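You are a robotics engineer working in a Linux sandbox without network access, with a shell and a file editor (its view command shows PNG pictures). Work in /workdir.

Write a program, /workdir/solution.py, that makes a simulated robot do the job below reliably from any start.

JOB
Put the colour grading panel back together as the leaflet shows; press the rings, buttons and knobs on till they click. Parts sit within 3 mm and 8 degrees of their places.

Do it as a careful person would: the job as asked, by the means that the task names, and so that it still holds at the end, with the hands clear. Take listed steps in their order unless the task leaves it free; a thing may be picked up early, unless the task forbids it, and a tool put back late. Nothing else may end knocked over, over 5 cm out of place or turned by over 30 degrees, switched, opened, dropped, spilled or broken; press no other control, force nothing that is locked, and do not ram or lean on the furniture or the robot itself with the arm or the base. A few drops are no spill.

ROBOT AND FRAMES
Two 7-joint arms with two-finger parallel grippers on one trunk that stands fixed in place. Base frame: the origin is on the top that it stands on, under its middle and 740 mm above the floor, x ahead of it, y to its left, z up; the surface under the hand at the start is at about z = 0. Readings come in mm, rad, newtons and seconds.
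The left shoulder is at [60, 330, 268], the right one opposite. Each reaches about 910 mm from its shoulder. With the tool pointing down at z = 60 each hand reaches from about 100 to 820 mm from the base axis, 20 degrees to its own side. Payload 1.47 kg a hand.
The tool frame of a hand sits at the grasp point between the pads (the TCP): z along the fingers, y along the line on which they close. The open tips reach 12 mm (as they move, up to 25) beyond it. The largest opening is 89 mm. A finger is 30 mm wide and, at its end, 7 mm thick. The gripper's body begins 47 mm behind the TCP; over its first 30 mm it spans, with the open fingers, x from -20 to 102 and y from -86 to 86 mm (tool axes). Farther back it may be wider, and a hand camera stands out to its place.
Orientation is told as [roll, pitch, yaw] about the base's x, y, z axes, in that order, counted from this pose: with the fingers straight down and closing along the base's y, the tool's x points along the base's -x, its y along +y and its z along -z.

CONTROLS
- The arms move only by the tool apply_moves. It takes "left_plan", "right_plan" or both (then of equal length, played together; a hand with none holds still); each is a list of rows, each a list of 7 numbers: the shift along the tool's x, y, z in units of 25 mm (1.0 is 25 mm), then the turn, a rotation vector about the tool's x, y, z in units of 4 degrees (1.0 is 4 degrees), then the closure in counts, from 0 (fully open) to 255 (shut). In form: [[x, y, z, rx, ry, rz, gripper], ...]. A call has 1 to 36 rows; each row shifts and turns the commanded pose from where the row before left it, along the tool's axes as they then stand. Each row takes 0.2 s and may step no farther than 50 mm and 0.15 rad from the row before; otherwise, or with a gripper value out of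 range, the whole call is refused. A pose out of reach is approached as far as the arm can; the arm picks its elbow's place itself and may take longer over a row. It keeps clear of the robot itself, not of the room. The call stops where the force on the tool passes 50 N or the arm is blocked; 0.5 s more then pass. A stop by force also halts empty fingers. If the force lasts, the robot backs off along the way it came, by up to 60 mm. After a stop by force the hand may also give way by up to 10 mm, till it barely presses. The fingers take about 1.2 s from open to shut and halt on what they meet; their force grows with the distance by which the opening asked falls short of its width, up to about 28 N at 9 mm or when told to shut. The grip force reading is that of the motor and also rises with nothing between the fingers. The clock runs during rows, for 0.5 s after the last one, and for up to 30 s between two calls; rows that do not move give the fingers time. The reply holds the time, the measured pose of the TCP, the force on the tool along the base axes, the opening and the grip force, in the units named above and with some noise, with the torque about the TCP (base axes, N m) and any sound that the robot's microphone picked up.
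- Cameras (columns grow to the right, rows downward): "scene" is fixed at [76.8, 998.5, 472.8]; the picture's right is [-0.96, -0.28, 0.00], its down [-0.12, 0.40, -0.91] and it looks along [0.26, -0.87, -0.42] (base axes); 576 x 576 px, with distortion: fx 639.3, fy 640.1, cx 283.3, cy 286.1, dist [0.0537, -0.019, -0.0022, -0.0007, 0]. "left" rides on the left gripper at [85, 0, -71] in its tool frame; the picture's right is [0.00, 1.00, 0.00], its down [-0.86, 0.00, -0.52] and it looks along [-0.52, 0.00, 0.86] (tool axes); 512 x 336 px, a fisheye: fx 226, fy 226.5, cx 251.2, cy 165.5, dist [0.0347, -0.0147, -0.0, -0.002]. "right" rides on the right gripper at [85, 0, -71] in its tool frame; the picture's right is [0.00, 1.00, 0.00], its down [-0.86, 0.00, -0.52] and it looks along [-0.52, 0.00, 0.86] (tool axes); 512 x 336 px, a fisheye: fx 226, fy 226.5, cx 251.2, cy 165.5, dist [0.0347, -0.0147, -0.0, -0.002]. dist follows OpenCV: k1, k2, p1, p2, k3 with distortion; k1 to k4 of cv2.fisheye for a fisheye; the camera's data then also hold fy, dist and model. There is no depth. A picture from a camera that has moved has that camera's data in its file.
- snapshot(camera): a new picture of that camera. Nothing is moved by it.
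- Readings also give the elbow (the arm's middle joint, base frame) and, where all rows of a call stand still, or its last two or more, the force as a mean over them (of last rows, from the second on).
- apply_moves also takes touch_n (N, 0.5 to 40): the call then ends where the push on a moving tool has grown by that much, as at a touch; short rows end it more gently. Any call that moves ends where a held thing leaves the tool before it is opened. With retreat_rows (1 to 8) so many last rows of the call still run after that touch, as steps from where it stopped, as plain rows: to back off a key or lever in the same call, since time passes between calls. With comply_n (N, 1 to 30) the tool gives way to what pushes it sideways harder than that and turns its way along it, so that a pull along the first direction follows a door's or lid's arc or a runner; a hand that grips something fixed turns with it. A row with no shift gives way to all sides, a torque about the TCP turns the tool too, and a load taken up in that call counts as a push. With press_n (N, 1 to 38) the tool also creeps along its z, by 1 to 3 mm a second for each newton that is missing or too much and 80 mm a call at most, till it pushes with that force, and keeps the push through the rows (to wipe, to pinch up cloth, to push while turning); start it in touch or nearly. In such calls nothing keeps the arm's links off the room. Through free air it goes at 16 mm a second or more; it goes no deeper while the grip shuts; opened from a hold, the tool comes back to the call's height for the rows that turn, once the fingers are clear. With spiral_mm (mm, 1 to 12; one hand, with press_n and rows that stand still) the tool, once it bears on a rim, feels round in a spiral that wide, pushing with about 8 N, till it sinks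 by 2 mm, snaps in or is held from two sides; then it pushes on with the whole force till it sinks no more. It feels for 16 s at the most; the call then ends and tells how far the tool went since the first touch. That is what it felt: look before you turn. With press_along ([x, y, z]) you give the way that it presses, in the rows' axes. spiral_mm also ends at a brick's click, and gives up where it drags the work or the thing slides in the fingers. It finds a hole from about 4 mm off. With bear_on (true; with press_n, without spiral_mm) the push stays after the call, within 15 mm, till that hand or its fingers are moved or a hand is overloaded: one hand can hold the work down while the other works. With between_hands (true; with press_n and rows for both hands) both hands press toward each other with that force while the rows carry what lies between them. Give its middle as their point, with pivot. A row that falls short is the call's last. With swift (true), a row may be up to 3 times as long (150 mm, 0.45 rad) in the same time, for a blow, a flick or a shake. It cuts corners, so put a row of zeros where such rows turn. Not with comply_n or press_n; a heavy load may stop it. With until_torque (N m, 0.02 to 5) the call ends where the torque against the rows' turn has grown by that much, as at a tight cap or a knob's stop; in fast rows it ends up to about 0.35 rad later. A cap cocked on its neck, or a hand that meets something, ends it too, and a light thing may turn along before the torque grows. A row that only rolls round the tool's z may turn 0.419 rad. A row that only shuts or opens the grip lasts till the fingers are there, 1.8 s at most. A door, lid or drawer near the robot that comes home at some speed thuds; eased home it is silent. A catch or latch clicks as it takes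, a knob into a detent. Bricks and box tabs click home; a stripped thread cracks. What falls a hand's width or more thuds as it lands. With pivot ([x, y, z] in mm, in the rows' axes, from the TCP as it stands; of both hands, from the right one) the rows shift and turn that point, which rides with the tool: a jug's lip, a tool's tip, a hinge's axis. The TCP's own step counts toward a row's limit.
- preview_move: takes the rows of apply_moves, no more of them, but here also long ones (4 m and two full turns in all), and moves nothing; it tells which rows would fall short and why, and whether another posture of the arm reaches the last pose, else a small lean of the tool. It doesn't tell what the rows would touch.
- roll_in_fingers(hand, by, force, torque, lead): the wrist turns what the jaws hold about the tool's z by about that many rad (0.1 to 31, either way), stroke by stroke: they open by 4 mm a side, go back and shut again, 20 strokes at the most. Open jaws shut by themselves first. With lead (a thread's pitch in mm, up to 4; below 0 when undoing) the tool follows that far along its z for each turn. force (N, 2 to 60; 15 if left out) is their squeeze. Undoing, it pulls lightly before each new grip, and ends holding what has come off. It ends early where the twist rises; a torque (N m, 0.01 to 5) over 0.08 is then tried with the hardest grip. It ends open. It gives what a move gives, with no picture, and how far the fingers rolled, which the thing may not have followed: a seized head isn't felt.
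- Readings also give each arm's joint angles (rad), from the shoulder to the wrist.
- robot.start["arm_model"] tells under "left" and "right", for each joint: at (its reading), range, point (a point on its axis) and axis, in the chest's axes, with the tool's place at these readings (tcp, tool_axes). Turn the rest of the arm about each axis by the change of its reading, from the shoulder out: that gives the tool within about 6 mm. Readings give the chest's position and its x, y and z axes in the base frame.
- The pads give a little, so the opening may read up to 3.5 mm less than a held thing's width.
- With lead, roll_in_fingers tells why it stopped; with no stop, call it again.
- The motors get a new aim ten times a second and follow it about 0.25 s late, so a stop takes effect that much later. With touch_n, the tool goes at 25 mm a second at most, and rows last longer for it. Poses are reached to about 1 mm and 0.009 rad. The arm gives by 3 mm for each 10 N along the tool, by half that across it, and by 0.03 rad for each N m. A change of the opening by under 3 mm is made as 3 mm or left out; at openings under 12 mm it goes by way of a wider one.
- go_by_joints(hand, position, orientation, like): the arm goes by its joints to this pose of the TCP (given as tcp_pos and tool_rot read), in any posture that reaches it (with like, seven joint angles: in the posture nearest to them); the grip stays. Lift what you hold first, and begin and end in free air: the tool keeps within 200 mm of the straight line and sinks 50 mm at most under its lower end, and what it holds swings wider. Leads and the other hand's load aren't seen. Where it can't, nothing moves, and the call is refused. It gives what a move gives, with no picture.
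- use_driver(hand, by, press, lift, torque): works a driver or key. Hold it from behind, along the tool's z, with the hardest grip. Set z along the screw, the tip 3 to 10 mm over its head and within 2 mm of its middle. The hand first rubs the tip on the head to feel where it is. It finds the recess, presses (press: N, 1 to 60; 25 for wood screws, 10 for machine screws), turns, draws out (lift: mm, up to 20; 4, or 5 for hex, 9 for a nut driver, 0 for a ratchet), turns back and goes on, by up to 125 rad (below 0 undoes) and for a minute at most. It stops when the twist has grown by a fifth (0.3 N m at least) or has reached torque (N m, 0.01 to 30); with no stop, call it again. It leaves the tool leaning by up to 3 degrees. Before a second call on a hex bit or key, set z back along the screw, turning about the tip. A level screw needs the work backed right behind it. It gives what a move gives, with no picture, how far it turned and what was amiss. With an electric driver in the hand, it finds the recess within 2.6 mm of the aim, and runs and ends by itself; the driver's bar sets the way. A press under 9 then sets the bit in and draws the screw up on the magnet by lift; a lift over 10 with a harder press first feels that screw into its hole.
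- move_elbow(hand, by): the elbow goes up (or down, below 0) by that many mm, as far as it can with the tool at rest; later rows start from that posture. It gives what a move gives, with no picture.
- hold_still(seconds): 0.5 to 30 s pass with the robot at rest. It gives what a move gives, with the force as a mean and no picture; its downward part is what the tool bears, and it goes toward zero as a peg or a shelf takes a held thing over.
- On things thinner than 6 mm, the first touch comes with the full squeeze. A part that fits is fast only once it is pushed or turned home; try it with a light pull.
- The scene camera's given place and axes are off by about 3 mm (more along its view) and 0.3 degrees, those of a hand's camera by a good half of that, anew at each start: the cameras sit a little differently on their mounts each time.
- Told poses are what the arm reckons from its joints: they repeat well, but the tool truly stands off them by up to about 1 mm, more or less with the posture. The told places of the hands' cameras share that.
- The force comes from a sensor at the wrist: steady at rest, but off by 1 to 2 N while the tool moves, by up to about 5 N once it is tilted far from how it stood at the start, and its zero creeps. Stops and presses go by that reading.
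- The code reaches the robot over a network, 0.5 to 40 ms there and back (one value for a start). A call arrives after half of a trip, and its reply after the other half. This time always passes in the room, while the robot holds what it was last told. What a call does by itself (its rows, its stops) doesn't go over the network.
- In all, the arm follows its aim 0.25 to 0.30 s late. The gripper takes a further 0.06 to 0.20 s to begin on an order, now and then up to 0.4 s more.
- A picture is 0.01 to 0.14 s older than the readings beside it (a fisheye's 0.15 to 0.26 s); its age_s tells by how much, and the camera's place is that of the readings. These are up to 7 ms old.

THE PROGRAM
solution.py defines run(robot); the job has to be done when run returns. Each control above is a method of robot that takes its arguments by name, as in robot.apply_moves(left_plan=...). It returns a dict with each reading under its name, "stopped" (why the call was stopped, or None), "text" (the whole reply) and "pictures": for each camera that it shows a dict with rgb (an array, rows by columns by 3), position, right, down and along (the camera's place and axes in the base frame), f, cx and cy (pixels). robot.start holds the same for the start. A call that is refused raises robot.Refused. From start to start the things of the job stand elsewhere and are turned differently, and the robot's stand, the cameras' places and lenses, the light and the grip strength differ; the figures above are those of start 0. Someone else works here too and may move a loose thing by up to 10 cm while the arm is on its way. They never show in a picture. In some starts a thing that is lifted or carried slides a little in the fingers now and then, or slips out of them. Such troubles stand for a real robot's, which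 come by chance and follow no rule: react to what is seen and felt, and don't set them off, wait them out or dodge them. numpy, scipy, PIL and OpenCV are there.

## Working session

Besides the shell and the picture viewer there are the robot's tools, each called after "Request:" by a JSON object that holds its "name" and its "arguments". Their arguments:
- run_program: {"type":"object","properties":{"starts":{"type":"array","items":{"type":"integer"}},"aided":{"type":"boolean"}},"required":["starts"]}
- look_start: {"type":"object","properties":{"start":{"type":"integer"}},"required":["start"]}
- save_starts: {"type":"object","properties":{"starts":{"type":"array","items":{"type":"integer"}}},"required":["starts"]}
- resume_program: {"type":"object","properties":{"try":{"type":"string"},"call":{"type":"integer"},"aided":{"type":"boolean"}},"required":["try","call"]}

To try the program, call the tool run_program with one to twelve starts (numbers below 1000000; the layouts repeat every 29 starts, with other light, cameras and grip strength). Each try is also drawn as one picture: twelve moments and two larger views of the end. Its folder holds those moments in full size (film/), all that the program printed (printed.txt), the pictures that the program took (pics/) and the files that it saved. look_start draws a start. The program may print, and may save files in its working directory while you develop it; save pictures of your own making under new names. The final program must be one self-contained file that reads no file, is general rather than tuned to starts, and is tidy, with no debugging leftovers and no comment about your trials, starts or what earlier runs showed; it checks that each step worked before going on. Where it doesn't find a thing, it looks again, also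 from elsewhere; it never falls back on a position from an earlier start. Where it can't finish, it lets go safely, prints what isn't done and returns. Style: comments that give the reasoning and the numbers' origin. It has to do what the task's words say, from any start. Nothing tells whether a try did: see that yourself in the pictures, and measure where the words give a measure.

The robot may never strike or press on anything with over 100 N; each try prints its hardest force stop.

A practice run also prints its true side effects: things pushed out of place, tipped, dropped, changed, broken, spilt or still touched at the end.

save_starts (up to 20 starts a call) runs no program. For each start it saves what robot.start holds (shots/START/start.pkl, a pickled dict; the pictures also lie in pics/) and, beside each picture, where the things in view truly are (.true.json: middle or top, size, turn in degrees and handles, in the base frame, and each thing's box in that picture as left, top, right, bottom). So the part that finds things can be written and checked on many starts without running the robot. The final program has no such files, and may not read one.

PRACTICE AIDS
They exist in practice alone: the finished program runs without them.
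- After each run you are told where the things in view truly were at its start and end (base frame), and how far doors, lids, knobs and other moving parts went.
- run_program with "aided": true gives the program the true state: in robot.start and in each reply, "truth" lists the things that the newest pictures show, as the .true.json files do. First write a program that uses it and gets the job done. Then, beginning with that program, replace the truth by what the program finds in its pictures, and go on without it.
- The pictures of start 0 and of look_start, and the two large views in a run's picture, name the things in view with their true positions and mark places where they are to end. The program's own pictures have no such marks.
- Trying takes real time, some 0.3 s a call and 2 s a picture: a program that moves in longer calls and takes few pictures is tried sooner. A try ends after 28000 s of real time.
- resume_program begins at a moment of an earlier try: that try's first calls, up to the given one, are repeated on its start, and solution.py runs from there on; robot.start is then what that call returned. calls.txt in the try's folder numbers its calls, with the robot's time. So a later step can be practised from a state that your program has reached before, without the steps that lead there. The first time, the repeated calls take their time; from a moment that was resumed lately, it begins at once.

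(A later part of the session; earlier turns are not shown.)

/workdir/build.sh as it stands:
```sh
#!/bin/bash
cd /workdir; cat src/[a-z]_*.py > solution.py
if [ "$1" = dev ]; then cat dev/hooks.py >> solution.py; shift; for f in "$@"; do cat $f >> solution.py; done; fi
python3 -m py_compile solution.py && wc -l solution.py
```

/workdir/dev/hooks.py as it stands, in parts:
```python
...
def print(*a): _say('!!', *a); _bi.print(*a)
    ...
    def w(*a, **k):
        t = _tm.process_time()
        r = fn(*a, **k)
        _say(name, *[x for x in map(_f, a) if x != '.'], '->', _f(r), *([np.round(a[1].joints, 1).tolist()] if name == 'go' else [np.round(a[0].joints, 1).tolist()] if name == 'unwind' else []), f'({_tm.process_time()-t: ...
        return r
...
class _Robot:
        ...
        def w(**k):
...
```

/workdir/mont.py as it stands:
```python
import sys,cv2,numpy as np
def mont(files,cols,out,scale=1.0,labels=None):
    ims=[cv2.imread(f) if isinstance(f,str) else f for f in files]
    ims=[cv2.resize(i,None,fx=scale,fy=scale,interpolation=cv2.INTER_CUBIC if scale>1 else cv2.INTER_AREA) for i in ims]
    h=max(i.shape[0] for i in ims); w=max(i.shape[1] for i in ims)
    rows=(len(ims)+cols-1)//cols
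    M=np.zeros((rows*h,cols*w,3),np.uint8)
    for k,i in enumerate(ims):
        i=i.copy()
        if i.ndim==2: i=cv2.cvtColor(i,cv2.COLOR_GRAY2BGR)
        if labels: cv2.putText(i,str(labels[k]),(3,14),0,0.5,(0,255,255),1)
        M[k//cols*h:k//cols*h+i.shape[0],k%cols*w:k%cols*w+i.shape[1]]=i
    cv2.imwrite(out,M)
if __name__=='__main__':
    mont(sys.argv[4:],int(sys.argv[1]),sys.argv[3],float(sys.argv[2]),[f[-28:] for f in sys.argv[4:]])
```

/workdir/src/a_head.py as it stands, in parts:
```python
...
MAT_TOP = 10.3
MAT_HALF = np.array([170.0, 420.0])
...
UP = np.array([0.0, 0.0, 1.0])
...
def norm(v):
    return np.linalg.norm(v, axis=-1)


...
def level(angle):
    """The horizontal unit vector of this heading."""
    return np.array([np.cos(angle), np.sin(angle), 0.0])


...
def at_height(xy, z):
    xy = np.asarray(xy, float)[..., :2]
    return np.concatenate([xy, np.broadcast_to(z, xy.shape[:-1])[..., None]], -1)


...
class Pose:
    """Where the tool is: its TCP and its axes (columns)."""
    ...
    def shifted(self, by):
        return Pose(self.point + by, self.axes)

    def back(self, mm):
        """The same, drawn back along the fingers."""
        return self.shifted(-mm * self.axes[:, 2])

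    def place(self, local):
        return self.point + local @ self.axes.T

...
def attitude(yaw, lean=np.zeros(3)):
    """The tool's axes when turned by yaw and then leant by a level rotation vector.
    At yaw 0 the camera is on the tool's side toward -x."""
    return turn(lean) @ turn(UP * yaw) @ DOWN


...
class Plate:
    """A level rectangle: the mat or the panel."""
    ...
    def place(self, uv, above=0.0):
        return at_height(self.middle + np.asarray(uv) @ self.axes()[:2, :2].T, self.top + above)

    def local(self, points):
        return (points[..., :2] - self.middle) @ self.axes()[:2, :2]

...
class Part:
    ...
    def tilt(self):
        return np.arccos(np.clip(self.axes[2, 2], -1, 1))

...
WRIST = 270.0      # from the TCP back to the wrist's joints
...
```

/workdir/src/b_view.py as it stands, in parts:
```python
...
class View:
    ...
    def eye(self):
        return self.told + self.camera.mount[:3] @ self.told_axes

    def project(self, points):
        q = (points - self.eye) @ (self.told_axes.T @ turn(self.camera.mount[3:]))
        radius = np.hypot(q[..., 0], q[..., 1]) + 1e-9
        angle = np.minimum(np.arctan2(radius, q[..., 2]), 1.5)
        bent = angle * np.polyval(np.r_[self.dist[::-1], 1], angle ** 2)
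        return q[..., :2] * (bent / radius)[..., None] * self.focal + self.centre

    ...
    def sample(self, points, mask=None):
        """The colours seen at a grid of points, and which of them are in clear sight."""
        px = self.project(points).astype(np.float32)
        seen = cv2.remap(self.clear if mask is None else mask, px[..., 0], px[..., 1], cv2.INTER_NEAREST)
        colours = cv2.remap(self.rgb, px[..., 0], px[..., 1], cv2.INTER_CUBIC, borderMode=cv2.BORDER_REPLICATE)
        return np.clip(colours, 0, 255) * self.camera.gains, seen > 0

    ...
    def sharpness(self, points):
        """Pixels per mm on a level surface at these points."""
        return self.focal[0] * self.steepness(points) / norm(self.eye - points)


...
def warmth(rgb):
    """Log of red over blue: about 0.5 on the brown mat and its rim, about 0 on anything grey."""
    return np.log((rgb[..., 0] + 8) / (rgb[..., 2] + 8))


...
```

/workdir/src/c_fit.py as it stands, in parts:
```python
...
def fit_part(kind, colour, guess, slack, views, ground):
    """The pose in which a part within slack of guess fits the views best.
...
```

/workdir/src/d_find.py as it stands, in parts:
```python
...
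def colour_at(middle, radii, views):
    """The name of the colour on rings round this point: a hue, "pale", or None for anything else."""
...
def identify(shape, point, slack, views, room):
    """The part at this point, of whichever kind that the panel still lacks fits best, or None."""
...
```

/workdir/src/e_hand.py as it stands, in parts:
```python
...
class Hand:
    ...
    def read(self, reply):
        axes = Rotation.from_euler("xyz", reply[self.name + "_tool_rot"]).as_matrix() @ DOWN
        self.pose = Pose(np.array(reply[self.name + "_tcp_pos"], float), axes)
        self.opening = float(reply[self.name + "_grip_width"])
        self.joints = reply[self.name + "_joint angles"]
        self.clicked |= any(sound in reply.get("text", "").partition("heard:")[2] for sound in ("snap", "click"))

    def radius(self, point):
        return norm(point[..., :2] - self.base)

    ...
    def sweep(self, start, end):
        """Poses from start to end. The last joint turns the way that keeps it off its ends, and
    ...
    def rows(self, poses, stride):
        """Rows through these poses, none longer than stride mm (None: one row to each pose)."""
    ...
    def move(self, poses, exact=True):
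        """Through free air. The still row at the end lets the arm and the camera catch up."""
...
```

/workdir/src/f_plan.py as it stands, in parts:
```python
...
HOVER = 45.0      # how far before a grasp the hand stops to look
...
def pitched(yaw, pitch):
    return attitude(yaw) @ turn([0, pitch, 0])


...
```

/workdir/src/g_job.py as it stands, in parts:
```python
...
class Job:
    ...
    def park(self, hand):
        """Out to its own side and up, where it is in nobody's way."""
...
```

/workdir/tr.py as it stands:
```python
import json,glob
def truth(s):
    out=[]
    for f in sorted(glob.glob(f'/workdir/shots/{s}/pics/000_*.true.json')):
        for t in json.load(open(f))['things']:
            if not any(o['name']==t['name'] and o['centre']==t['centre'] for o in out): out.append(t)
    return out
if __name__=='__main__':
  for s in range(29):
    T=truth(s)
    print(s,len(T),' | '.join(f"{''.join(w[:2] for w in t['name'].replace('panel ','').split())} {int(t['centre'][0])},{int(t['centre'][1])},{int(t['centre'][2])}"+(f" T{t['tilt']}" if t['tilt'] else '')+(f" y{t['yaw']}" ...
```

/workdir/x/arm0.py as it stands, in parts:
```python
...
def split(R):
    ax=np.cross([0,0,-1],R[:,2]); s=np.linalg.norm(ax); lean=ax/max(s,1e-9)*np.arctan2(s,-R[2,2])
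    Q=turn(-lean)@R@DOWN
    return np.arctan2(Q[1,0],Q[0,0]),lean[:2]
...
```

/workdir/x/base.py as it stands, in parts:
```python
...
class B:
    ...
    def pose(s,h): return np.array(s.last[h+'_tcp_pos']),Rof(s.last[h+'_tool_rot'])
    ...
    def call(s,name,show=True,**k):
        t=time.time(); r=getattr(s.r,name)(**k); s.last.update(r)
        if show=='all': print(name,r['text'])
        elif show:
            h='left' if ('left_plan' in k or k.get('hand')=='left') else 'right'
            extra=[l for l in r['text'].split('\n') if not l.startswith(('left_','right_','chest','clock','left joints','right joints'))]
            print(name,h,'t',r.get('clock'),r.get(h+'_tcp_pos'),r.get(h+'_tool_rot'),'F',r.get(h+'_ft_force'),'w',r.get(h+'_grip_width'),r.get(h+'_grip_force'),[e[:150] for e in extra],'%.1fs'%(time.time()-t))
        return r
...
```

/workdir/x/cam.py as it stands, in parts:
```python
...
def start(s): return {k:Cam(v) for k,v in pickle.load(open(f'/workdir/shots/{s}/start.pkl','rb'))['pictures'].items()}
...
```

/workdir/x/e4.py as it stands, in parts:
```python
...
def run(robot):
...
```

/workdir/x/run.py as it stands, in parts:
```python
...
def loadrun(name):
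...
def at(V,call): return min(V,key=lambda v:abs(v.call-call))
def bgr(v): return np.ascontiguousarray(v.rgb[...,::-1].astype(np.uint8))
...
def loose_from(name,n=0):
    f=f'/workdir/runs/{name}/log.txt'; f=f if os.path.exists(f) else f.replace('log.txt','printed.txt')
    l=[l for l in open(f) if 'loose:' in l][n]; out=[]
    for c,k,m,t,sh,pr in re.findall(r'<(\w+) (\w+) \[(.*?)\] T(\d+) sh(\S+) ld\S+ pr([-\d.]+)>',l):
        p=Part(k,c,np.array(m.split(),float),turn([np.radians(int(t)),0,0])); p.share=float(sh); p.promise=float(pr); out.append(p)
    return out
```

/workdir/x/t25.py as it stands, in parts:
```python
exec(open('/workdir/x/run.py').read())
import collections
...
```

```bash
cd /workdir && grep -n "!!" runs/013_start7/log.txt | head -5 | cut -c1-100; python3 - <<'E'
import re
L=open('/workdir/runs/013_start7/log.txt').read().split('\n')
i=[k for k,l in enumerate(L) if "wasn't between" in l][0]
for l in L[i-9:i+3]: print(re.sub(' +',' ',l)[:260])
print('...')
I=[k for k,l in enumerate(L) if "no longer" in l]
for l in L[I[1]-8:I[2]+1]:
    if 'loose:' in l: l=l[:14]+' '.join(x for x in re.findall('<.*?>',l) if 'white' in x or 'silver' in x and 'sh0.0' in x)
    print(re.sub(' +',' ',l)[:260])
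E
```

```text
102:[ 285.8 #182] !! white button: the white button wasn't between the fingers
166:[ 436.8 #285] !! yellow button: the yellow button has slipped out of the fingers
186:[ 475.3 #312] !! white button: the white button is no longer where it was
196:[ 496.5 #326] !! white button: the white button is no longer where it was
206:[ 518.0 #340] !! white button: the white button is no longer where it was
[ 269.0 #171] shows <seat orange ball 114> -> True (0.0s)
[ 269.0 #171] shows <seat silver ring -114> -> True (0.0s)
[ 269.0 #171] shows <seat silver ring 0> -> True (0.0s)
[ 269.0 #171] shows <seat silver ring 114> -> True (0.0s)
[ 275.2 #174] unwind left <[260. 520. 260.] y-136 l0> -> None [-0.6, -0.7, -0.2, 2.6, -0.1, 1.3, 0.1] (0.0s)
[ 278.9 #176] go right -> <[ 215.7 -130.4 95. ] y166 l0> [0.3, -0.7, 0.7, 2.9, 0.6, 0.9, 0.7] (0.0s)
[ 278.9 #177] examine right <white button [ 298.2 -150.9 16.3] T0 sh0.27 ld9 pr0.96> -> <white button [ 297.9 -151. 16.3] T0 sh0.48 ld22 pr0.96> (0.2s)
[ 281.1 #179] go right -> <grasp <[ 300.9 -155. 39. ] y126 l0> w19.0 o32.0 dTrue> [-0.1, -0.5, 0.9, 2.8, 0.5, 0.7, 1.2] (0.0s)
[ 284.4 #181] call right {'touch_n': 4.5} [301.0, -155.4, 38.9] F [0.1, -0.4, -0.2] w 31.7 None
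[ 285.8 #182] !! white button: the white button wasn't between the fingers
[ 290.8 #185] recover right <seat white button 112> -> None (0.0s)
[ 294.5 #187] go right -> <[ 215.4 -130.7 150. ] y166 l0> [0.3, -0.8, 0.6, 2.9, 0.5, 1.1, 0.7] (0.0s)
...
[ 484.5 #317] recover right <seat white button -112> -> None (0.0s)
[ 490.9 #319] go right -> <[ 192.5 -229.2 162.5] y-14 l14> [0.9, -0.9, -0.1, 2.9, -0.2, 1.4, -2.0] (0.0s)
[ 490.9 #320] <white button [ 116.6 -192. 6. ] T0 sh0.29 ld11 pr0.88> <silver knob [ 541.9 -254.7 12.6] T33 sh0.07 ld10 pr0.47>
[ 490.9 #320] hunt <seat white button -112> [ 116.8 -192.5 6. ] -> None (1.1s)
[ 493.1 #322] go right -> <[ 192.4 -228.5 107.5] y-13 l14> [0.9, -0.8, -0.1, 3.0, -0.2, 1.2, -2.0] (0.0s)
[ 493.1 #323] examine right <white button [ 116.6 -192. 6. ] T0 sh0.29 ld11 pr0.88> -> <white button [ 116.9 -192.2 6. ] T0 sh0.32 ld17 pr0.88> (0.2s)
[ 493.1 #323] TRUE green panel knob [256.0, -266.0, 19.0] T 0
[ 496.5 #325] go right -> <grasp <[ 117.3 -188.5 30.9] y-97 l20> w19.0 o32.0 dFalse> [0.8, -0.6, 0.6, 3.0, 0.3, 1.0, -0.4] (0.1s)
[ 496.5 #326] !! white button: the white button is no longer where it was
[ 505.4 #331] unwind right <[ 260. -520. 260.] y136 l0> -> None [-0.6, -0.7, -0.2, 2.6, -0.1, 1.3, 0.1] (0.0s)
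[ 505.4 #331] recover right <seat white button -112> -> None (0.0s)
[ 511.8 #333] go right -> <[ 192.7 -228.5 162.5] y-13 l14> [0.9, -0.9, -0.1, 2.9, -0.2, 1.4, -2.0] (0.0s)
[ 511.8 #334] <white button [ 116.4 -192.6 6. ] T0 sh0.33 ld9 pr0.90> <silver knob [ 541.9 -254.7 12.6] T33 sh0.07 ld10 pr0.47>
[ 511.8 #334] hunt <seat white button -112> [ 116.9 -192.2 6. ] -> None (1.4s)
[ 514.4 #336] go right -> <[ 192.2 -229.1 107.5] y-14 l14> [0.9, -0.8, -0.1, 3.0, -0.2, 1.2, -2.0] (0.0s)
[ 514.4 #337] examine right <white button [ 116.4 -192.6 6. ] T0 sh0.33 ld9 pr0.90> -> <white button [ 116.6 -192.2 6. ] T0 sh0.33 ld16 pr0.90> (0.2s)
[ 514.4 #337] TRUE green panel knob [256.0, -266.0, 19.0] T 0
[ 518.0 #339] go right -> <grasp <[ 117.2 -188.5 30.9] y-98 l20> w19.0 o32.0 dFalse> [0.8, -0.6, 0.6, 3.0, 0.3, 1.1, -0.4] (0.1s)
[ 518.0 #340] !! white button: the white button is no longer where it was
```

```bash
cd /workdir && cat > x/sh.py <<'E'
# sh.py run call[:x,y,z] ... : montage of logged views
exec(open('/workdir/x/run.py').read())
tiles=[]
for a in sys.argv[1:]:
    if 'start' in a: V,room=loadrun(a); continue
    v=at(V,int(a)); im=bgr(v); cv2.putText(im,str(v.call),(4,16),0,0.6,(0,255,255),2); tiles.append(im)
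n=2 if len(tiles)<=4 else 3
while len(tiles)%n: tiles.append(tiles[0]*0)
cv2.imwrite('/workdir/v/a.png',np.vstack([np.hstack(tiles[i:i+n]) for i in range(0,len(tiles),n)]))
E
python3 x/sh.py 013_start7 180 188 323 326; sed -n 103,112p runs/013_start7/log.txt | sed -e 's/  */ /g' | cut -c1-330
```

```text
[ 290.8 #185] recover right <seat white button 112> -> None (0.0s)
[ 294.5 #187] go right -> <[ 215.4 -130.7 150. ] y166 l0> [0.3, -0.8, 0.6, 2.9, 0.5, 1.1, 0.7] (0.0s)
[ 294.5 #188] loose: <green knob [ 256.6 -265.8 18.8] T0 sh0.43 ld5 pr1.23> <white button [ 229. -166.4 16.3] T0 sh0.37 ld10 pr1.11> <yellow button [ 201.8 -265.9 16.3] T0 sh0.31 ld8 pr1.03> <green button [ 154.1 -263.6 6. ] T0 sh0.26 ld4 pr0.92> <red button [ 285.8 -371.8 6.6] T3 sh0.28 ld4 pr0.86> <white button [ 117.5 -192.3 
[ 294.5 #188] hunt <seat white button 112> [ 298. -151. 16.3] -> None (3.2s)
[ 299.2 #190] go right -> <[ 167.6 -107.6 95. ] y136 l0> [0.3, -0.8, 0.9, 2.9, 0.8, 1.0, 1.3] (0.0s)
[ 299.2 #191] examine right <white button [ 229. -166.4 16.3] T0 sh0.37 ld10 pr1.11> -> <white button [ 228.1 -167. 16.3] T0 sh0.50 ld24 pr1.11> (0.2s)
[ 302.4 #193] go right -> <grasp <[ 228.1 -167. 39. ] y-147 l0> w19.0 o32.0 dTrue> [0.4, -0.7, 0.5, 3.0, 0.4, 0.8, -0.1] (0.0s)
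[ 305.7 #195] call right {'touch_n': 4.5} [228.2, -166.8, 38.2] F [0.0, -0.1, -0.3] w 31.7 None
[ 308.0 #197] pick right <white button [ 228.1 -167. 16.3] T0 sh0.50 ld24 pr1.11> <seat white button 112> -> <grasp <[ 228.1 -167. 39. ] y-147 l0> w19.0 o32.0 dTrue> (0.4s)
[ 310.8 #199] go right -> <[360.6 -62. 73. ] y-90 l0> [0.3, -0.0, 0.4, 2.5, 0.0, 0.7, -0.9] (0.0s)
```

View /workdir/v/a.png

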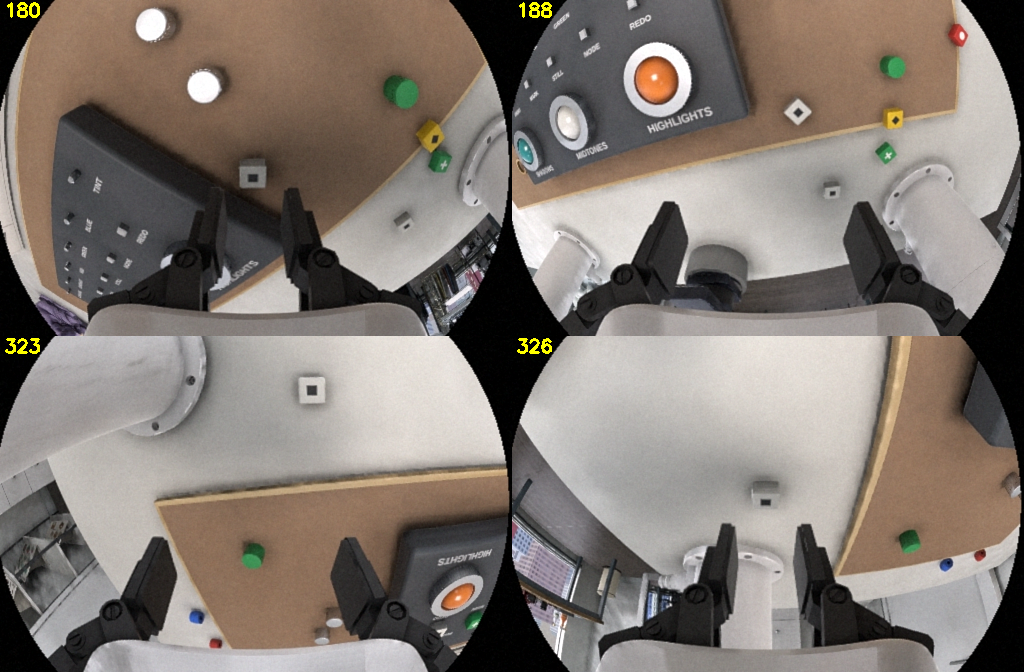

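```bash
cd /workdir && cat >> x/run.py <<'E'
def P(p): return p and f"<{p.colour[:3]} {p.kind[:3]} {p.middle.round(1)} T{np.degrees(p.tilt()):.0f} sh{p.share:.2f} ld{p.lead:.0f} pr{p.promise:.2f}>"
def lg(name,a,b,w=230,skip=('shows','] go ')):
    for l in open(f'/workdir/runs/{name}/log.txt'):
        m=re.match(r'\[ *([\d.]+) #(\d+)\]',l)
        if m and a<=int(m[2])<=b and not any(s in l for s in skip):
            l=re.sub(r'\s+',' ',l); l=re.sub(r'\([\d.]+s\)| sh0.00 ld0 pr0.00|stopped in row \d+ \(\w+ hand\): ','',l); print(l[:w])
E
cat > x/t26.py <<'E'
exec(open('/workdir/x/run.py').read())
V,room=loadrun('013_start7')
for c in (326,340):
    v=at(V,c); m=np.array([116.9,-192.2,6]); print(colour_at(m,(6,7),[v]),P(identify('small',m,6,[v],room)),P(fit_part('button','white',m,4,[v,at(V,c-3)],room)))
for n in ('013_start8','013_start0'):
    print(n)
    for l in open(f'runs/{n}/log.txt'):
        if '!!' in l and '#' in l:
            c=int(re.search(r'#(\d+)',l)[1]); lg(n,c-5,c,200,('shows',)); print()
E
python3 x/t26.py
```

```text
pale <whi but [ 116.7 -192.3    6. ] T0 sh0.08 ld6 pr0.00> <whi but [ 116.8 -192.1    6. ] T0 sh0.21 ld23 pr0.00>
pale <whi but [ 117.3 -192.4    6. ] T0 sh0.09 ld7 pr0.00> <whi but [ 116.8 -192.3    6. ] T0 sh0.21 ld23 pr0.00>
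013_start8
[ 282.4 #181] go right -> <[ 182.4 -236.2 107.5] y-43 l14> [0.8, -0.9, -0.1, 3.0, -0.2, 1.2, -1.6]  
[ 282.4 #182] examine right <white button [ 183.8 -153.7 13.9] T60 sh-0.12 ld0 pr0.26> -> <white button [ 178.9 -153.7 11.2] T48 sh0.27 ld15 pr0.72>  
[ 282.4 #182] TRUE white panel button [183.0, -209.0, 12.0] T 34 
[ 287.9 #184] go right -> <grasp <[ 179.3 -153.3 31.5] y-153 l28> w19.0 o26.0 dFalse> [0.6, -0.1, 0.2, 2.7, 0.2, 1.1, 0.2]  
[ 287.9 #185] !! white button: the white button is no longer where it was 

[ 309.4 #199] unwind right <[ 260. -520. 260.] y136 l0> -> None [-0.5, -0.7, -0.2, 2.6, -0.1, 1.3, 0.1]  
[ 315.0 #201] go right -> <[ 182.6 -237.2 107.5] y-44 l14> [0.8, -0.8, -0.0, 3.0, -0.1, 1.2, -1.6]  
[ 315.0 #202] examine right <white button [ 178.9 -153.3 11.2] T51 sh0.15 ld4 pr0.66> -> <white button [ 179.1 -153.8 11.1] T48 sh0.27 ld17 pr0.72>  
[ 315.0 #202] TRUE white panel button [183.0, -209.0, 12.0] T 34 
[ 315.0 #202] !! white button: the right hand finds no way there 

[ 432.2 #280] call right {'touch_n': 3.5} [473.5, -157.1, 36.3] F [0.2, 0.0, 0.2] w 19.1 None 
[ 434.3 #282] set_down right <seat red button 0> -> None  
[ 436.8 #284] go right -> <[ 412.2 -157.1 95. ] y180 l0> [2.1, 0.5, -1.6, 2.5, 0.7, 0.8, -0.1]  
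[ 436.8 #285] !! red button: the red button is no longer where it was 

[ 588.6 #379] call right {'touch_n': 4.5} [424.0, -131.2, 40.8] F [0.0, -0.2, 0.8] w 33.1 None 
[ 591.0 #381] pick right <silver knob [ 423.9 -130.9 18.8] T0 sh0.44 ld9 pr1.28> <seat silver knob 140> -> <grasp <[ 423.9 -130.9 41. ] y-163 l0> w20.0 o33.0 dTrue>  
[ 592.8 #383] call right {} [420.7, -105.0, 100.9] F [0.0, -0.1, 0.4] w 0.0 the held thing left the tool; the commanded pose is now the measured one 
[ 594.5 #384] !! silver knob: the silver knob has slipped out of the fingers 

[ 772.2 #491] go right -> <[ 442.7 -409. 95. ] y-106 l0> [-0.2, -0.0, -0.1, 2.5, 0.0, 0.7, -1.5]  
[ 772.2 #492] examine right <silver knob [ 465.4 -327.1 8.5] T0 sh0.23 ld3 pr0.63> -> <silver knob [ 462.2 -317.1 18.8] T0 sh0.40 ld7 pr0.85>  
[ 774.9 #494] go right -> <grasp <[ 462.2 -317.1 41. ] y-90 l0> w20.0 o33.0 dTrue> [-0.0, 0.0, 0.1, 2.5, -0.0, 0.6, -1.5]  
[ 774.9 #495] !! silver knob: the silver knob is no longer where it was 

[ 827.1 #527] go left -> <[351.6 75. 130. ] y134 l0> [0.3, -0.1, 0.4, 2.5, 0.1, 0.8, -0.1]  
[ 827.1 #528] sight True [339.65 98.38] 269.22 d [ 0.27 -0.1 ] labels 3 
[ 828.3 #530] go left -> <[350.8 18.7 130. ] y134 l0> [0.4, -0.0, 0.4, 2.4, 0.0, 0.8, 0.0]  
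[ 828.3 #531] sight True [339.89 97.44] 269.19 d [ 0.24 -0.94] labels 4 
[ 832.1 #532] !! The panel is put together. 
[ 832.1 #532] !! clock 832 calls 532 pics 106 real 1641 cpu 48 

[ 827.1 #527] go left -> <[351.6 75. 130. ] y134 l0> [0.3, -0.1, 0.4, 2.5, 0.1, 0.8, -0.1]  
[ 827.1 #528] sight True [339.65 98.38] 269.22 d [ 0.27 -0.1 ] labels 3 
[ 828.3 #530] go left -> <[350.8 18.7 130. ] y134 l0> [0.4, -0.0, 0.4, 2.4, 0.0, 0.8, 0.0]  
[ 828.3 #531] sight True [339.89 97.44] 269.19 d [ 0.24 -0.94] labels 4 
[ 832.1 #532] !! The panel is put together. 
[ 832.1 #532] !! clock 832 calls 532 pics 106 real 1641 cpu 48 

013_start0
[ 384.8 #253] go left -> <[194.7 19.8 95. ] y74 l0> [0.8, -0.2, 0.4, 2.7, 0.1, 0.7, -0.8]  
[ 384.8 #254] examine left <white button [170.7 -61.8 6. ] T0 sh-0.00 ld4 pr0.59> -> <white button [170.3 -61.3 6. ] T0 sh0.32 ld16 pr0.77>  
[ 384.8 #254] TRUE green panel knob [167.0, -15.0, 10.0] T 90 
[ 388.5 #256] go left -> <grasp <[166.2 -64.2 28.7] y35 l0> w19.0 o26.0 dTrue> [0.9, 0.1, 0.4, 2.5, -0.1, 0.6, -1.2]  
[ 391.8 #258] call left {'touch_n': 4.5} [166.8, -64.7, 34.8] F [-0.5, 0.8, 0.2] w 26.5 the force on the tool changed by as much as was asked; the commanded pose now l 
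[ 391.8 #258] !! white button: the fingers met something on the way down 

[ 404.8 #263] go left -> <[194.9 20.2 95. ] y73 l0> [0.8, -0.2, 0.4, 2.7, 0.1, 0.7, -0.8]  
[ 404.8 #264] examine left <white button [170.7 -61.3 6. ] T0 sh0.24 ld24 pr0.77> -> <white button [171.4 -61.8 6. ] T0 sh0.43 ld24 pr0.88>  
[ 404.8 #264] TRUE green panel knob [167.0, -15.0, 10.0] T 90 
[ 411.6 #266] go left -> <grasp <[167.3 -64.5 29.9] y-147 l10> w19.0 o32.0 dFalse> [0.7, 0.1, 0.6, 2.5, 0.3, 0.6, 1.6]  
[ 414.9 #268] call left {'touch_n': 4.5} [169.1, -63.7, 36.8] F [-0.6, 1.1, -0.1] w 32.0 the force on the tool changed by as much as was asked; the commanded pose now l 
[ 414.9 #268] !! white button: the fingers met something on the way down 

[ 429.1 #275] go left -> <[195.8 19.7 95. ] y73 l0> [0.7, -0.2, 0.5, 2.7, 0.2, 0.7, -0.8]  
[ 429.1 #276] examine left <white button [171.5 -61.7 6. ] T0 sh0.25 ld22 pr0.88> -> <white button [171.3 -61.7 6. ] T0 sh0.40 ld21 pr0.88>  
[ 429.1 #276] TRUE green panel knob [167.0, -15.0, 10.0] T 90 
[ 432.6 #278] go left -> <grasp <[170.7 -62.1 30.4] y34 l20> w19.0 o32.0 dFalse> [0.8, 0.1, 0.3, 2.5, 0.6, 0.6, -1.9]  
[ 435.9 #280] call left {'touch_n': 4.5} [173.1, -60.6, 38.3] F [-0.9, 1.1, -0.3] w 31.5 the force on the tool changed by as much as was asked; the commanded pose now l 
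[ 435.9 #280] !! white button: the fingers met something on the way down 

[ 804.0 #510] go left -> <[310.7 168.3 130. ] y78 l0> [0.1, -0.5, 0.5, 2.8, 0.3, 0.8, -1.4]  
[ 804.0 #511] sight True [340.13 198.96] 269.86 d [0.17 0.1 ] labels 9 
[ 805.5 #513] go left -> <[428.8 142.1 130. ] y78 l0> [-0.0, -0.0, 0.5, 2.4, 0.0, 0.8, -1.3]  
[ 805.5 #514] sight True [339.64 198.14] 269.9 d [-0.5 -0.83] labels 4 
[ 810.3 #515] !! The panel is put together. 
[ 810.3 #515] !! clock 810 calls 515 pics 103 real 1588 cpu 45 

[ 804.0 #510] go left -> <[310.7 168.3 130. ] y78 l0> [0.1, -0.5, 0.5, 2.8, 0.3, 0.8, -1.4]  
[ 804.0 #511] sight True [340.13 198.96] 269.86 d [0.17 0.1 ] labels 9 
[ 805.5 #513] go left -> <[428.8 142.1 130. ] y78 l0> [-0.0, -0.0, 0.5, 2.4, 0.0, 0.8, -1.3]  
[ 805.5 #514] sight True [339.64 198.14] 269.9 d [-0.5 -0.83] labels 4 
[ 810.3 #515] !! The panel is put together. 
[ 810.3 #515] !! clock 810 calls 515 pics 103 real 1588 cpu 45 
```

```bash
cd /workdir && cat > x/t27.py <<'E'
exec(open('/workdir/x/run.py').read())
for n in sorted(glob.glob('runs/013_*')):
    n=n[5:]; V,room=loadrun(n); m=room.mat
    print(n,m.middle.round(1),round(np.degrees(m.yaw),2),'leaf',room.leaflet.foot.round(),round(np.degrees(room.leaflet.yaw),1),'panel',room.panel.middle.round(),round(np.degrees(room.panel.yaw)))
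E
python3 x/t27.py; python3 x/sh.py 013_start8 185 285 495 492; python3 -c "
exec(open('/workdir/x/run.py').read())
lg('013_start8',270,292,260,('shows',)); lg('013_start8',384,386,900); lg('013_start8',484,500,300,('shows',))"
```

```text
013_start0 [361.3 199.4] -0.11 leaf [559. 200.] -0.1 panel [340. 200.] 270
013_start18 [361.1 100.3] -0.04 leaf [556. 155.] -2.0 panel [340. 100.] 270
013_start19 [362.9 -99.2] 0.24 leaf [549. -97.] 1.0 panel [340. -52.] 184
013_start2 [ 3.609e+02 -2.000e-01] 0.14 leaf [557.  10.] 0.2 panel [339.   0.] 270
013_start26 [ 3.614e+02 -1.000e-01] 0.02 leaf [546.  12.] 0.1 panel [341.   1.] 270
013_start3 [361.  100.6] 0.09 leaf [556. 133.] 1.0 panel [403.  90.] 101
013_start7 [361.1  49.8] 0.06 leaf [555.  79.] 0.2 panel [340.  50.] 270
013_start8 [361.8 100.2] -0.16 leaf [555.  79.] -1.6 panel [341. 100.] 270
[ 410.7 #270] go right -> <[ 207.2 -369.8 107.5] y-90 l14> [0.1, -0.9, -0.4, 3.0, -0.3, 1.2, -1.5]  
[ 410.7 #271] examine right <red button [ 235. -344. 6.] T0 sh0.27 ld5 pr0.94> -> <red button [ 234.9 -344.8 6. ] T180 sh0.42 ld18 pr0.94>  
[ 417.6 #273] go right -> <grasp <[ 235.1 -348.5 30.9] y93 l20> w19.0 o32.0 dFalse> [-0.5, -0.7, 0.0, 3.1, 0.4, 0.9, 0.8]  
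[ 421.2 #275] call right {'touch_n': 4.5} [234.6, -348.7, 30.5] F [0.1, -0.2, 0.4] w 32.0 None 
[ 423.4 #277] pick right <red button [ 234.9 -344.8 6. ] T180 sh0.42 ld18 pr0.94> <seat red button 0> -> <grasp <[ 235.1 -348.5 30.9] y93 l20> w19.0 o32.0 dFalse>  
[ 428.9 #279] go right -> <[ 472.9 -157.2 36.9] y180 l62> [1.5, 0.8, -0.6, 2.7, 0.6, -1.0, 0.6]  
[ 432.2 #280] call right {'touch_n': 3.5} [473.5, -157.1, 36.3] F [0.2, 0.0, 0.2] w 19.1 None 
[ 434.3 #282] set_down right <seat red button 0> -> None  
[ 436.8 #284] go right -> <[ 412.2 -157.1 95. ] y180 l0> [2.1, 0.5, -1.6, 2.5, 0.7, 0.8, -0.1]  
[ 436.8 #285] !! red button: the red button is no longer where it was 
[ 446.5 #290] unwind right <[ 260. -520. 260.] y136 l0> -> None [-0.6, -0.7, -0.2, 2.5, -0.1, 1.3, 0.1]  
[ 446.5 #290] recover right <seat red button 0> -> None  
[ 449.3 #292] go right -> <[ 415.7 -181.2 150. ] y-164 l0> [0.0, -0.2, 0.4, 2.5, 0.1, 0.8, 0.0]  
[ 594.5 #384] !! silver knob: the silver knob has slipped out of the fingers 
[ 752.7 #484] sight True [339.06 99.22] 269.67 d [0.26 0.61] labels 8 
[ 752.7 #484] held knob [-0.2 0. 22.5] seen (array([-0.3, -0.2, 2.6]), 'perp 1.6', 'T1') TRUE [0.2 0.6 2.4] T0 
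[ 758.0 #486] call right {'touch_n': 5} [412.0, 182.4, 79.1] F [0.1, -0.2, 1.2] w 19.5 the force on the tool changed by as much as was asked; the commanded pose now 
[ 766.0 #487] call right {'press_n': 20, 'spiral_mm': 4} [411.5, 180.3, 76.2] F [0.6, 0.2, 0.5] w 19.9 it sank and bears again, or is held from two sides; the commanded pose is now t the right tool went since the first touch: [-0.3, -2.1, -2.6] heard: snap 
[ 768.0 #489] insert right <seat silver knob -84> -> True  
[ 772.2 #491] go right -> <[ 442.7 -409. 95. ] y-106 l0> [-0.2, -0.0, -0.1, 2.5, 0.0, 0.7, -1.5]  
[ 772.2 #492] examine right <silver knob [ 465.4 -327.1 8.5] T0 sh0.23 ld3 pr0.63> -> <silver knob [ 462.2 -317.1 18.8] T0 sh0.40 ld7 pr0.85>  
[ 774.9 #494] go right -> <grasp <[ 462.2 -317.1 41. ] y-90 l0> w20.0 o33.0 dTrue> [-0.0, 0.0, 0.1, 2.5, -0.0, 0.6, -1.5]  
[ 774.9 #495] !! silver knob: the silver knob is no longer where it was 
[ 781.6 #498] recover right <seat silver knob -140> -> None  
[ 784.5 #500] go right -> <[ 379.6 -297.3 150. ] y167 l0> [-0.3, -0.4, 0.4, 2.7, 0.2, 0.9, 0.2]  
```

View /workdir/v/a.png

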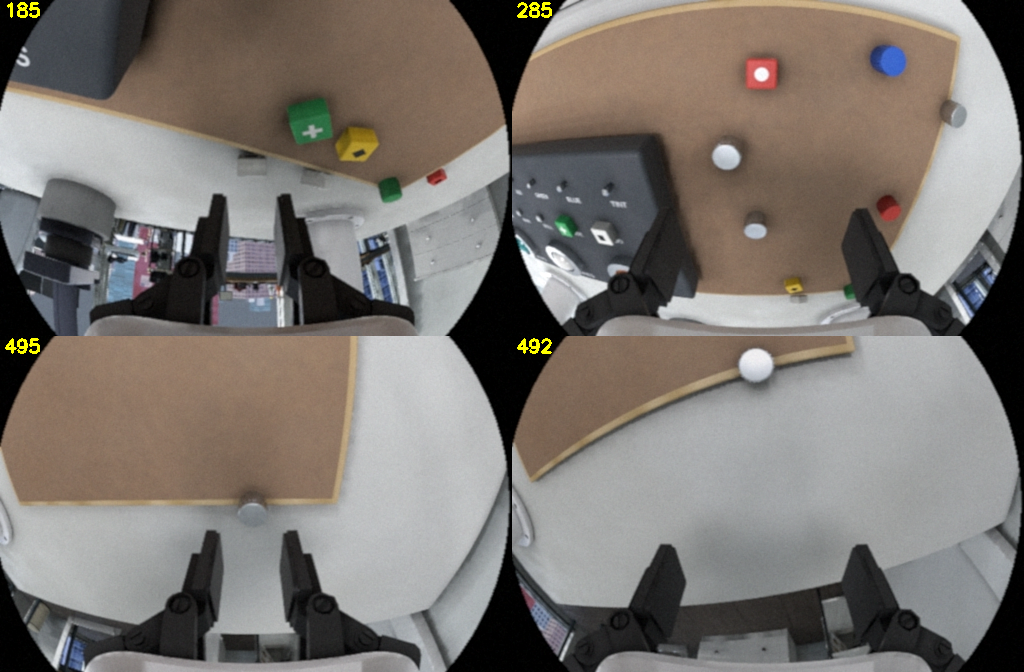

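```bash
cd /workdir && python3 - <<'E'
exec(open('/workdir/x/run.py').read())
L=open('runs/013_start19/log.txt').read().split('\n')
C=[int(re.search(r'#(\d+)',l)[1]) for l in L if '!! green' in l]
print(C)
lg('013_start19',C[0]-8,C[3],210,('shows','recover','unwind'))
for l in L:
    if 'orange ball' in l and ('shows' in l or 'insert' in l or 'examine' in l): print(re.sub(' +',' ',l)[:150])
E
```

```text
[195, 205, 275, 287, 299, 311, 323, 335, 347, 572, 582, 591, 599, 659, 666, 676, 688, 701, 855, 872, 880, 888, 894, 902, 912, 924, 936]
[ 285.8 #187] insert right <seat white button 112> -> True  
[ 290.7 #189] go right -> <[ 230.1 -316.1 107.5] y34 l14> [-0.4, -0.8, 0.4, 3.0, 0.4, 1.2, 2.2]  
[ 292.2 #192] go right -> <[ 214.2 -361.6 107.5] y34 l14> [-0.5, -0.8, 0.3, 3.0, 0.3, 1.2, 2.1]  
[ 292.2 #193] examine right <green knob [ 177.7 -369.5 10. ] T90 sh0.15 ld3 pr0.80> -> <green button [ 177.2 -369. 10.4] T34 sh0.17 ld1 pr0.80>  
[ 292.2 #193] TRUE green panel knob [173.0, -418.0, 9.0] T 0 
[ 292.2 #194] preview right hand would fall short: row 25 (row 25: the arm would meet the robot's body; short by 17.0 mm and 0.0 rad; no clear posture reaches the last pose 
[ 292.2 #195] preview right hand would fall short: row 25 (row 25: the arm would meet the robot's body; short by 6.0 mm and 0.0 rad; no clear posture reaches the last pose 
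[ 292.2 #195] !! green button: the right hand finds no way there 
[ 301.1 #201] preview left hand would fall short: row 19, 20 (row 19: the arm would meet the other arm; short by 23.0 mm and 0.07 rad; no clear posture reaches the last pos 
[ 306.8 #203] go left -> <[ 238.7 -310.3 95. ] y44 l0> [0.9, 0.9, 0.6, 1.2, -0.5, 1.2, -0.8]  
[ 306.8 #205] preview left hand would fall short: row 2 (row 2: the arm would meet the other arm; short by 17.0 mm and 0.0 rad; no clear posture reaches the last pose from 
[ 306.8 #205] !! green button: the left hand finds no way there 
[ 319.4 #210] go right -> <[ 183. -444.6 107.5] y-74 l14> [-0.0, -0.9, -0.7, 3.0, -0.6, 1.3, -2.0]  
[ 322.4 #213] go right -> <[ 202.5 -501.2 95. ] y-134 l0> [-0.3, -0.8, -0.7, 3.0, -0.6, 0.9, -1.3]  
[ 322.4 #214] examine right <green button [ 177.2 -369. 10.4] T34 sh0.17 ld1 pr0.80> -> <green knob [ 176.9 -370. 10. ] T90 sh0.30 ld4 pr0.80>  
[ 322.4 #214] TRUE green panel knob [173.0, -418.0, 9.0] T 0 
[ 325.2 #216] go right -> <[ 138.6 -489. 107.5] y-103 l14> [-0.3, -0.9, -0.8, 2.9, -0.6, 1.3, -1.8]  
[ 326.7 #219] go right -> <[ 190.8 -447.1 107.5] y-103 l14> [-0.1, -0.8, -0.7, 2.9, -0.5, 1.2, -1.6]  
[ 326.7 #220] examine right <green knob [ 173.2 -417.8 8.5] T0 sh0.41 ld6 pr1.25> -> <green knob [ 172.5 -417.8 8.5] T0 sh0.51 ld14 pr1.25>  
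[ 342.4 #232] loose: <silver knob [ 457.9 -365. 18.8] T0 sh0.40 ld8 pr1.30> <green knob [ 173.3 -417.3 8.5] T0 sh0.42 ld7 pr1.26> <blue knob [ 406.2 -498.2 18.8] T0 sh0.41 ld5 pr1.23> <silver knob [ 382.4 -393.
[ 359.5 #234] go right -> <[ 226.3 -297.5 107.5] y60 l14> [-0.3, -0.8, 0.4, 3.0, 0.4, 1.2, 1.9]  
[ 361.4 #237] go right -> <[ 214.6 -361.5 107.5] y30 l14> [-0.6, -0.8, 0.4, 3.0, 0.3, 1.2, 2.1]  
[ 368.4 #240] go right -> <[ 222.2 -367.7 107.5] y-90 l14> [0.3, -0.9, -0.6, 3.0, -0.4, 1.2, -1.5]  
[ 372.1 #243] go right -> <[ 124.7 -486.1 107.5] y-180 l14> [-0.5, -0.9, -0.5, 3.0, -0.5, 1.3, -0.6]  
[ 372.1 #244] examine right <green knob [ 177.3 -368.9 10. ] T90 sh0.15 ld3 pr0.81> -> <green knob [ 177.2 -369.6 10. ] T90 sh0.24 ld2 pr0.81>  
[ 372.1 #244] TRUE green panel knob [173.0, -418.0, 9.0] T 0 
[ 375.6 #246] go right -> <[ 116.7 -480.1 107.5] y-120 l14> [-0.4, -1.1, -0.8, 3.0, -0.7, 1.4, -1.5]  
[ 377.1 #249] go right -> <[ 183.1 -448.8 107.5] y-120 l14> [-0.1, -0.9, -0.7, 3.0, -0.5, 1.3, -1.3]  
[ 377.1 #250] examine right <green knob [ 173.3 -417.3 8.5] T0 sh0.42 ld7 pr1.26> -> <green knob [ 172.4 -418. 8.5] T0 sh0.52 ld14 pr1.26>  
[ 390.6 #259] loose: <silver knob [ 457.9 -365. 18.8] T0 sh0.40 ld8 pr1.30> <blue knob [ 406.2 -498.2 18.8] T0 sh0.41 ld5 pr1.23> <silver knob [ 382.4 -393.7 18.8] T0 sh0.40 ld7 pr1.22> <silver knob [ 483.8 -50
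[ 405.0 #264] go right -> <[ 191.7 -148.5 150. ] y-43 l0> [0.9, -0.9, 0.0, 2.9, 0.0, 1.1, -1.4]  
[ 405.0 #265] loose: <silver knob [ 271.6 -307.5 18.8] T180 sh0.18 ld2 pr0.69> <silver knob [ 457.9 -365. 18.8] T0 sh0.40 ld8 pr1.30> <blue knob [ 406.2 -498.2 18.8] T0 sh0.41 ld5 pr1.23> <silver knob [ 382.4 -
[ 410.2 #267] go right -> <[ 217.1 -286.1 162.5] y-14 l14> [0.8, -1.0, -0.4, 2.9, -0.3, 1.4, -2.2]  
[ 410.2 #268] loose: <green knob [ 172. -418.2 8.5] T0 sh0.39 ld4 pr1.18> <silver knob [ 379.8 -394.6 18.8] T0 sh0.34 ld2 pr1.01> <white button [ 276.2 -313.7 16.3] T0 sh0.18 ld3 pr0.90> <green knob [ 176.3 -36
[ 415.9 #270] go right -> <[ 182.1 -445.2 107.5] y-74 l14> [0.0, -1.0, -0.8, 3.0, -0.6, 1.4, -2.0]  
[ 415.9 #271] examine right <green knob [ 176.3 -369.8 10. ] T90 sh0.17 ld0 pr0.89> -> <green button [ 173.1 -371. 6. ] T0 sh0.24 ld7 pr0.89>  
[ 415.9 #271] TRUE green panel knob [173.0, -418.0, 9.0] T 0 
[ 419.9 #273] go right -> <grasp <[ 176.6 -369.7 30.9] y-159 l20> w19.0 o32.0 dFalse> [0.0, -0.7, -0.1, 3.1, -0.2, 1.1, -0.3]  
[ 423.2 #275] call right {'touch_n': 4.5} [179.6, -368.6, 38.4] F [0.8, 0.2, 1.4] w 31.5 the force on the tool changed by as much as was asked; the commanded pose now 
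[ 423.2 #275] !! green button: the fingers met something on the way down 
[ 435.9 #282] go right -> <[ 179.5 -446.1 107.5] y-73 l14> [-0.0, -1.0, -0.7, 3.0, -0.6, 1.3, -2.0]  
[ 435.9 #283] examine right <green button [ 173.3 -371.1 6. ] T0 sh0.13 ld8 pr0.89> -> <green button [ 173.8 -371. 6. ] T0 sh0.30 ld14 pr0.89>  
[ 435.9 #283] TRUE green panel knob [173.0, -418.0, 9.0] T 0 
[ 439.9 #285] go right -> <grasp <[ 177.3 -369.6 30.9] y-158 l20> w19.0 o32.0 dFalse> [-0.0, -0.7, -0.0, 3.1, -0.2, 1.1, -0.3]  
[ 443.2 #287] call right {'touch_n': 4.5} [179.7, -369.3, 38.5] F [0.1, -0.1, 1.3] w 31.9 the force on the tool changed by as much as was asked; the commanded pose now 
[ 443.2 #287] !! green button: the fingers met something on the way down 
[ 125.2 #79] examine left <orange ball [216.1 130.7 32.3] T0 sh0.35 ld74 pr0.91> -> <orange ball [215.8 130.3 32.3] T0 sh0.48 ld85 pr0.93> (0.1s)
[ 143.1 #93] shows <seat orange ball 114> -> True (0.0s)
[ 143.1 #93] insert left <seat orange ball 114> -> True (0.2s)
[ 147.1 #99] shows <seat orange ball 114> -> True (0.0s)
[ 254.5 #169] shows <seat orange ball 114> -> True (0.0s)
[ 661.8 #429] shows <seat orange ball 114> -> False (0.0s)
[ 663.5 #432] shows <seat orange ball 114> -> False (0.0s)
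```

```bash
cd /workdir && cat > x/crop.py <<'E'
# crop.py run x,y,z size calls... : enlarged crops round a point
exec(open('/workdir/x/run.py').read())
tiles=[]
for a in sys.argv[1:]:
    if 'start' in a: V,room=loadrun(a); continue
    if ',' in a: pt=np.array(a.split(','),float); continue
    v=at(V,int(a)); px=v.project(pt); r=max(20,int(40*v.focal[0]/norm(v.eye-pt)))
    im=cv2.resize(cv2.getRectSubPix(bgr(v),(2*r,2*r),tuple(map(float,px))),(256,256),interpolation=cv2.INTER_CUBIC)
    cv2.putText(im,str(v.call),(4,16),0,0.6,(0,0,255),2); tiles.append(im)
while len(tiles)%4: tiles.append(tiles[0]*0)
cv2.imwrite('/workdir/v/a.png',np.vstack([np.hstack(tiles[i:i+4]) for i in range(0,len(tiles),4)]))
E
python3 x/crop.py 013_start19 176,-370,8 190 193 211 214 235 241 244 274 222,-18,55 169 429 432 99
```

```text
(no output)
```

View /workdir/v/a.png

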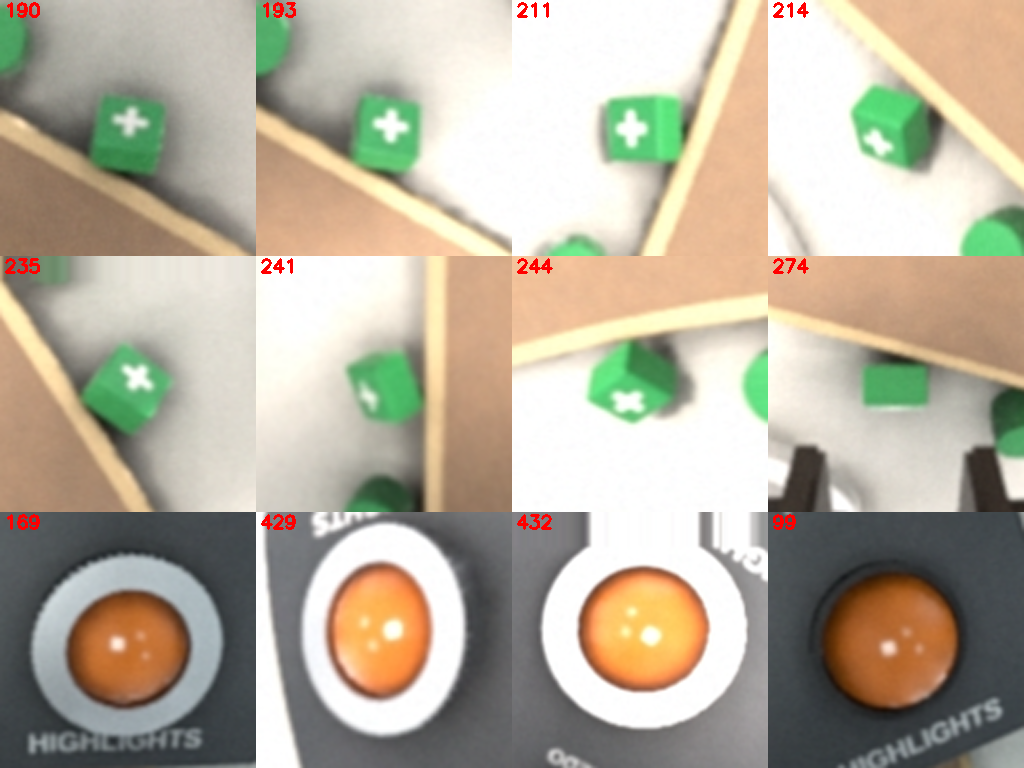

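```bash
cd /workdir && cat > x/t28.py <<'E'
exec(open('/workdir/x/run.py').read())
offsets=np.arange(-14,8.1,0.5)
for n in ['013_start19','013_start0','013_start8','013_start26','013_start3']:
    V,room=loadrun(n); y=round(room.mat.middle[1]/50)*50; mat=Plate(np.array([360.,y]),0,MAT_HALF,MAT_TOP)
    for hand in ('left','right'):
        out=[]
        for axis,sign in itertools.product((0,1),(-1,1)):
            outward,along=np.eye(2)[axis]*sign,np.eye(2)[1-axis]
            stations=np.arange(20-mat.half[1-axis],mat.half[1-axis]-19,15)
            points=mat.place(stations[:,None,None]*along+(mat.half[axis]+offsets)[:,None]*outward); w=[];b=[]
            for view in V[:10]:
                if view.hand!=hand or mat.local(view.eye)@outward>mat.half[axis]+5: continue
                colours,seen=view.sample(points)
                prof=cv2.GaussianBlur(warmth(colours),(9,1),2); fall=prof[:,:-4]-prof[:,4:]
                red=cv2.GaussianBlur(colours[...,0]-colours[...,2],(9,1),2); f2=red[:,:-4]-red[:,4:]
                for i,j in enumerate(fall.argmax(1)):
                    if seen[i].all() and fall[i,j]>0.08 and view.sharpness(points[i,j])>0.4: w.append(offsets[j+2]); b.append(offsets[f2[i].argmax()+2])
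            out.append('%3d %5.1f %5.1f'%(len(w),np.median(w),np.median(b)) if w else '  -            ')
        print(n[4:].ljust(8),hand[0],' | '.join(out))
E
python3 x/t28.py
```

```text
start19  l  23  -2.0  -2.0 |   -             |   -             |  28   0.0   0.0
start19  r  59  -4.5  -2.0 |   -             |  37  -1.5  -1.0 |   -            
start0   l  58  -2.0  -1.5 |   -             |   -             |  25  -1.5  -1.5
start0   r  45  -0.5  -1.0 |   -             |  19  -2.5  -2.5 |   -            
start8   l  51  -2.5  -2.5 |   -             |   -             |  39   0.0  -0.5
start8   r  56  -1.5  -1.5 |   -             |  27  -0.5  -1.0 |   -            
start26  l  39  -1.5  -1.5 |   -             |   -             |  25  -1.5  -1.0
start26  r  70  -1.5  -1.5 |   -             |  24  -1.5  -1.5 |   -            
start3   l  51  -0.5  -0.5 |   -             |   -             |  34   0.5   0.5
start3   r  59  -1.5  -1.5 |   -             |  27  -1.0  -1.0 |   -            
```

```bash
cd /workdir && cat > dev/x2.py <<'E'
def experiment(robot):
    job=Job(robot); h=job.right; job.park(job.left); rng=np.random.default_rng(1); out=[]
    for hd in (0.0,1.0):
        p=Pose(at_height(h.base+level(hd)[:2]*250,110.0),attitude(np.pi+hd)); job.park(h); h.move(h.sweep(h.aim,p),exact=False)
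        n=0
        while n<450:
            r=rng.uniform(95,200); a=hd+rng.uniform(-.4,.4); pitch=np.radians(rng.uniform(-30,62)); yaw=rng.uniform(-np.pi,np.pi)
            ax=pitched(yaw,pitch); pose=Pose(at_height(h.base+level(a)[:2]*r,6.0)-ax[:,2]*22,ax)
            w=pose.back(WRIST).point
            if h.radius(w)<170: continue
            n+=1
            hov=pose.back(HOVER); top=hov.shifted(UP*max(110-hov.point[2],0))
            poses=h.sweep(h.aim,top)+[hov,pose]; poses=poses[::-(len(poses)//36+1)][::-1]
            t=robot.r.preview_move(right_plan=h.rows(poses,None))['text']
            out.append((pose.point,pose.axes,len(poses),t))
    _pk.dump(out,open('prev.pkl','wb')); _pk.dump(robot.start['arm_model'],open('model.pkl','wb'))
E
./build.sh dev dev/x2.py
```

```text
2233 solution.py
```

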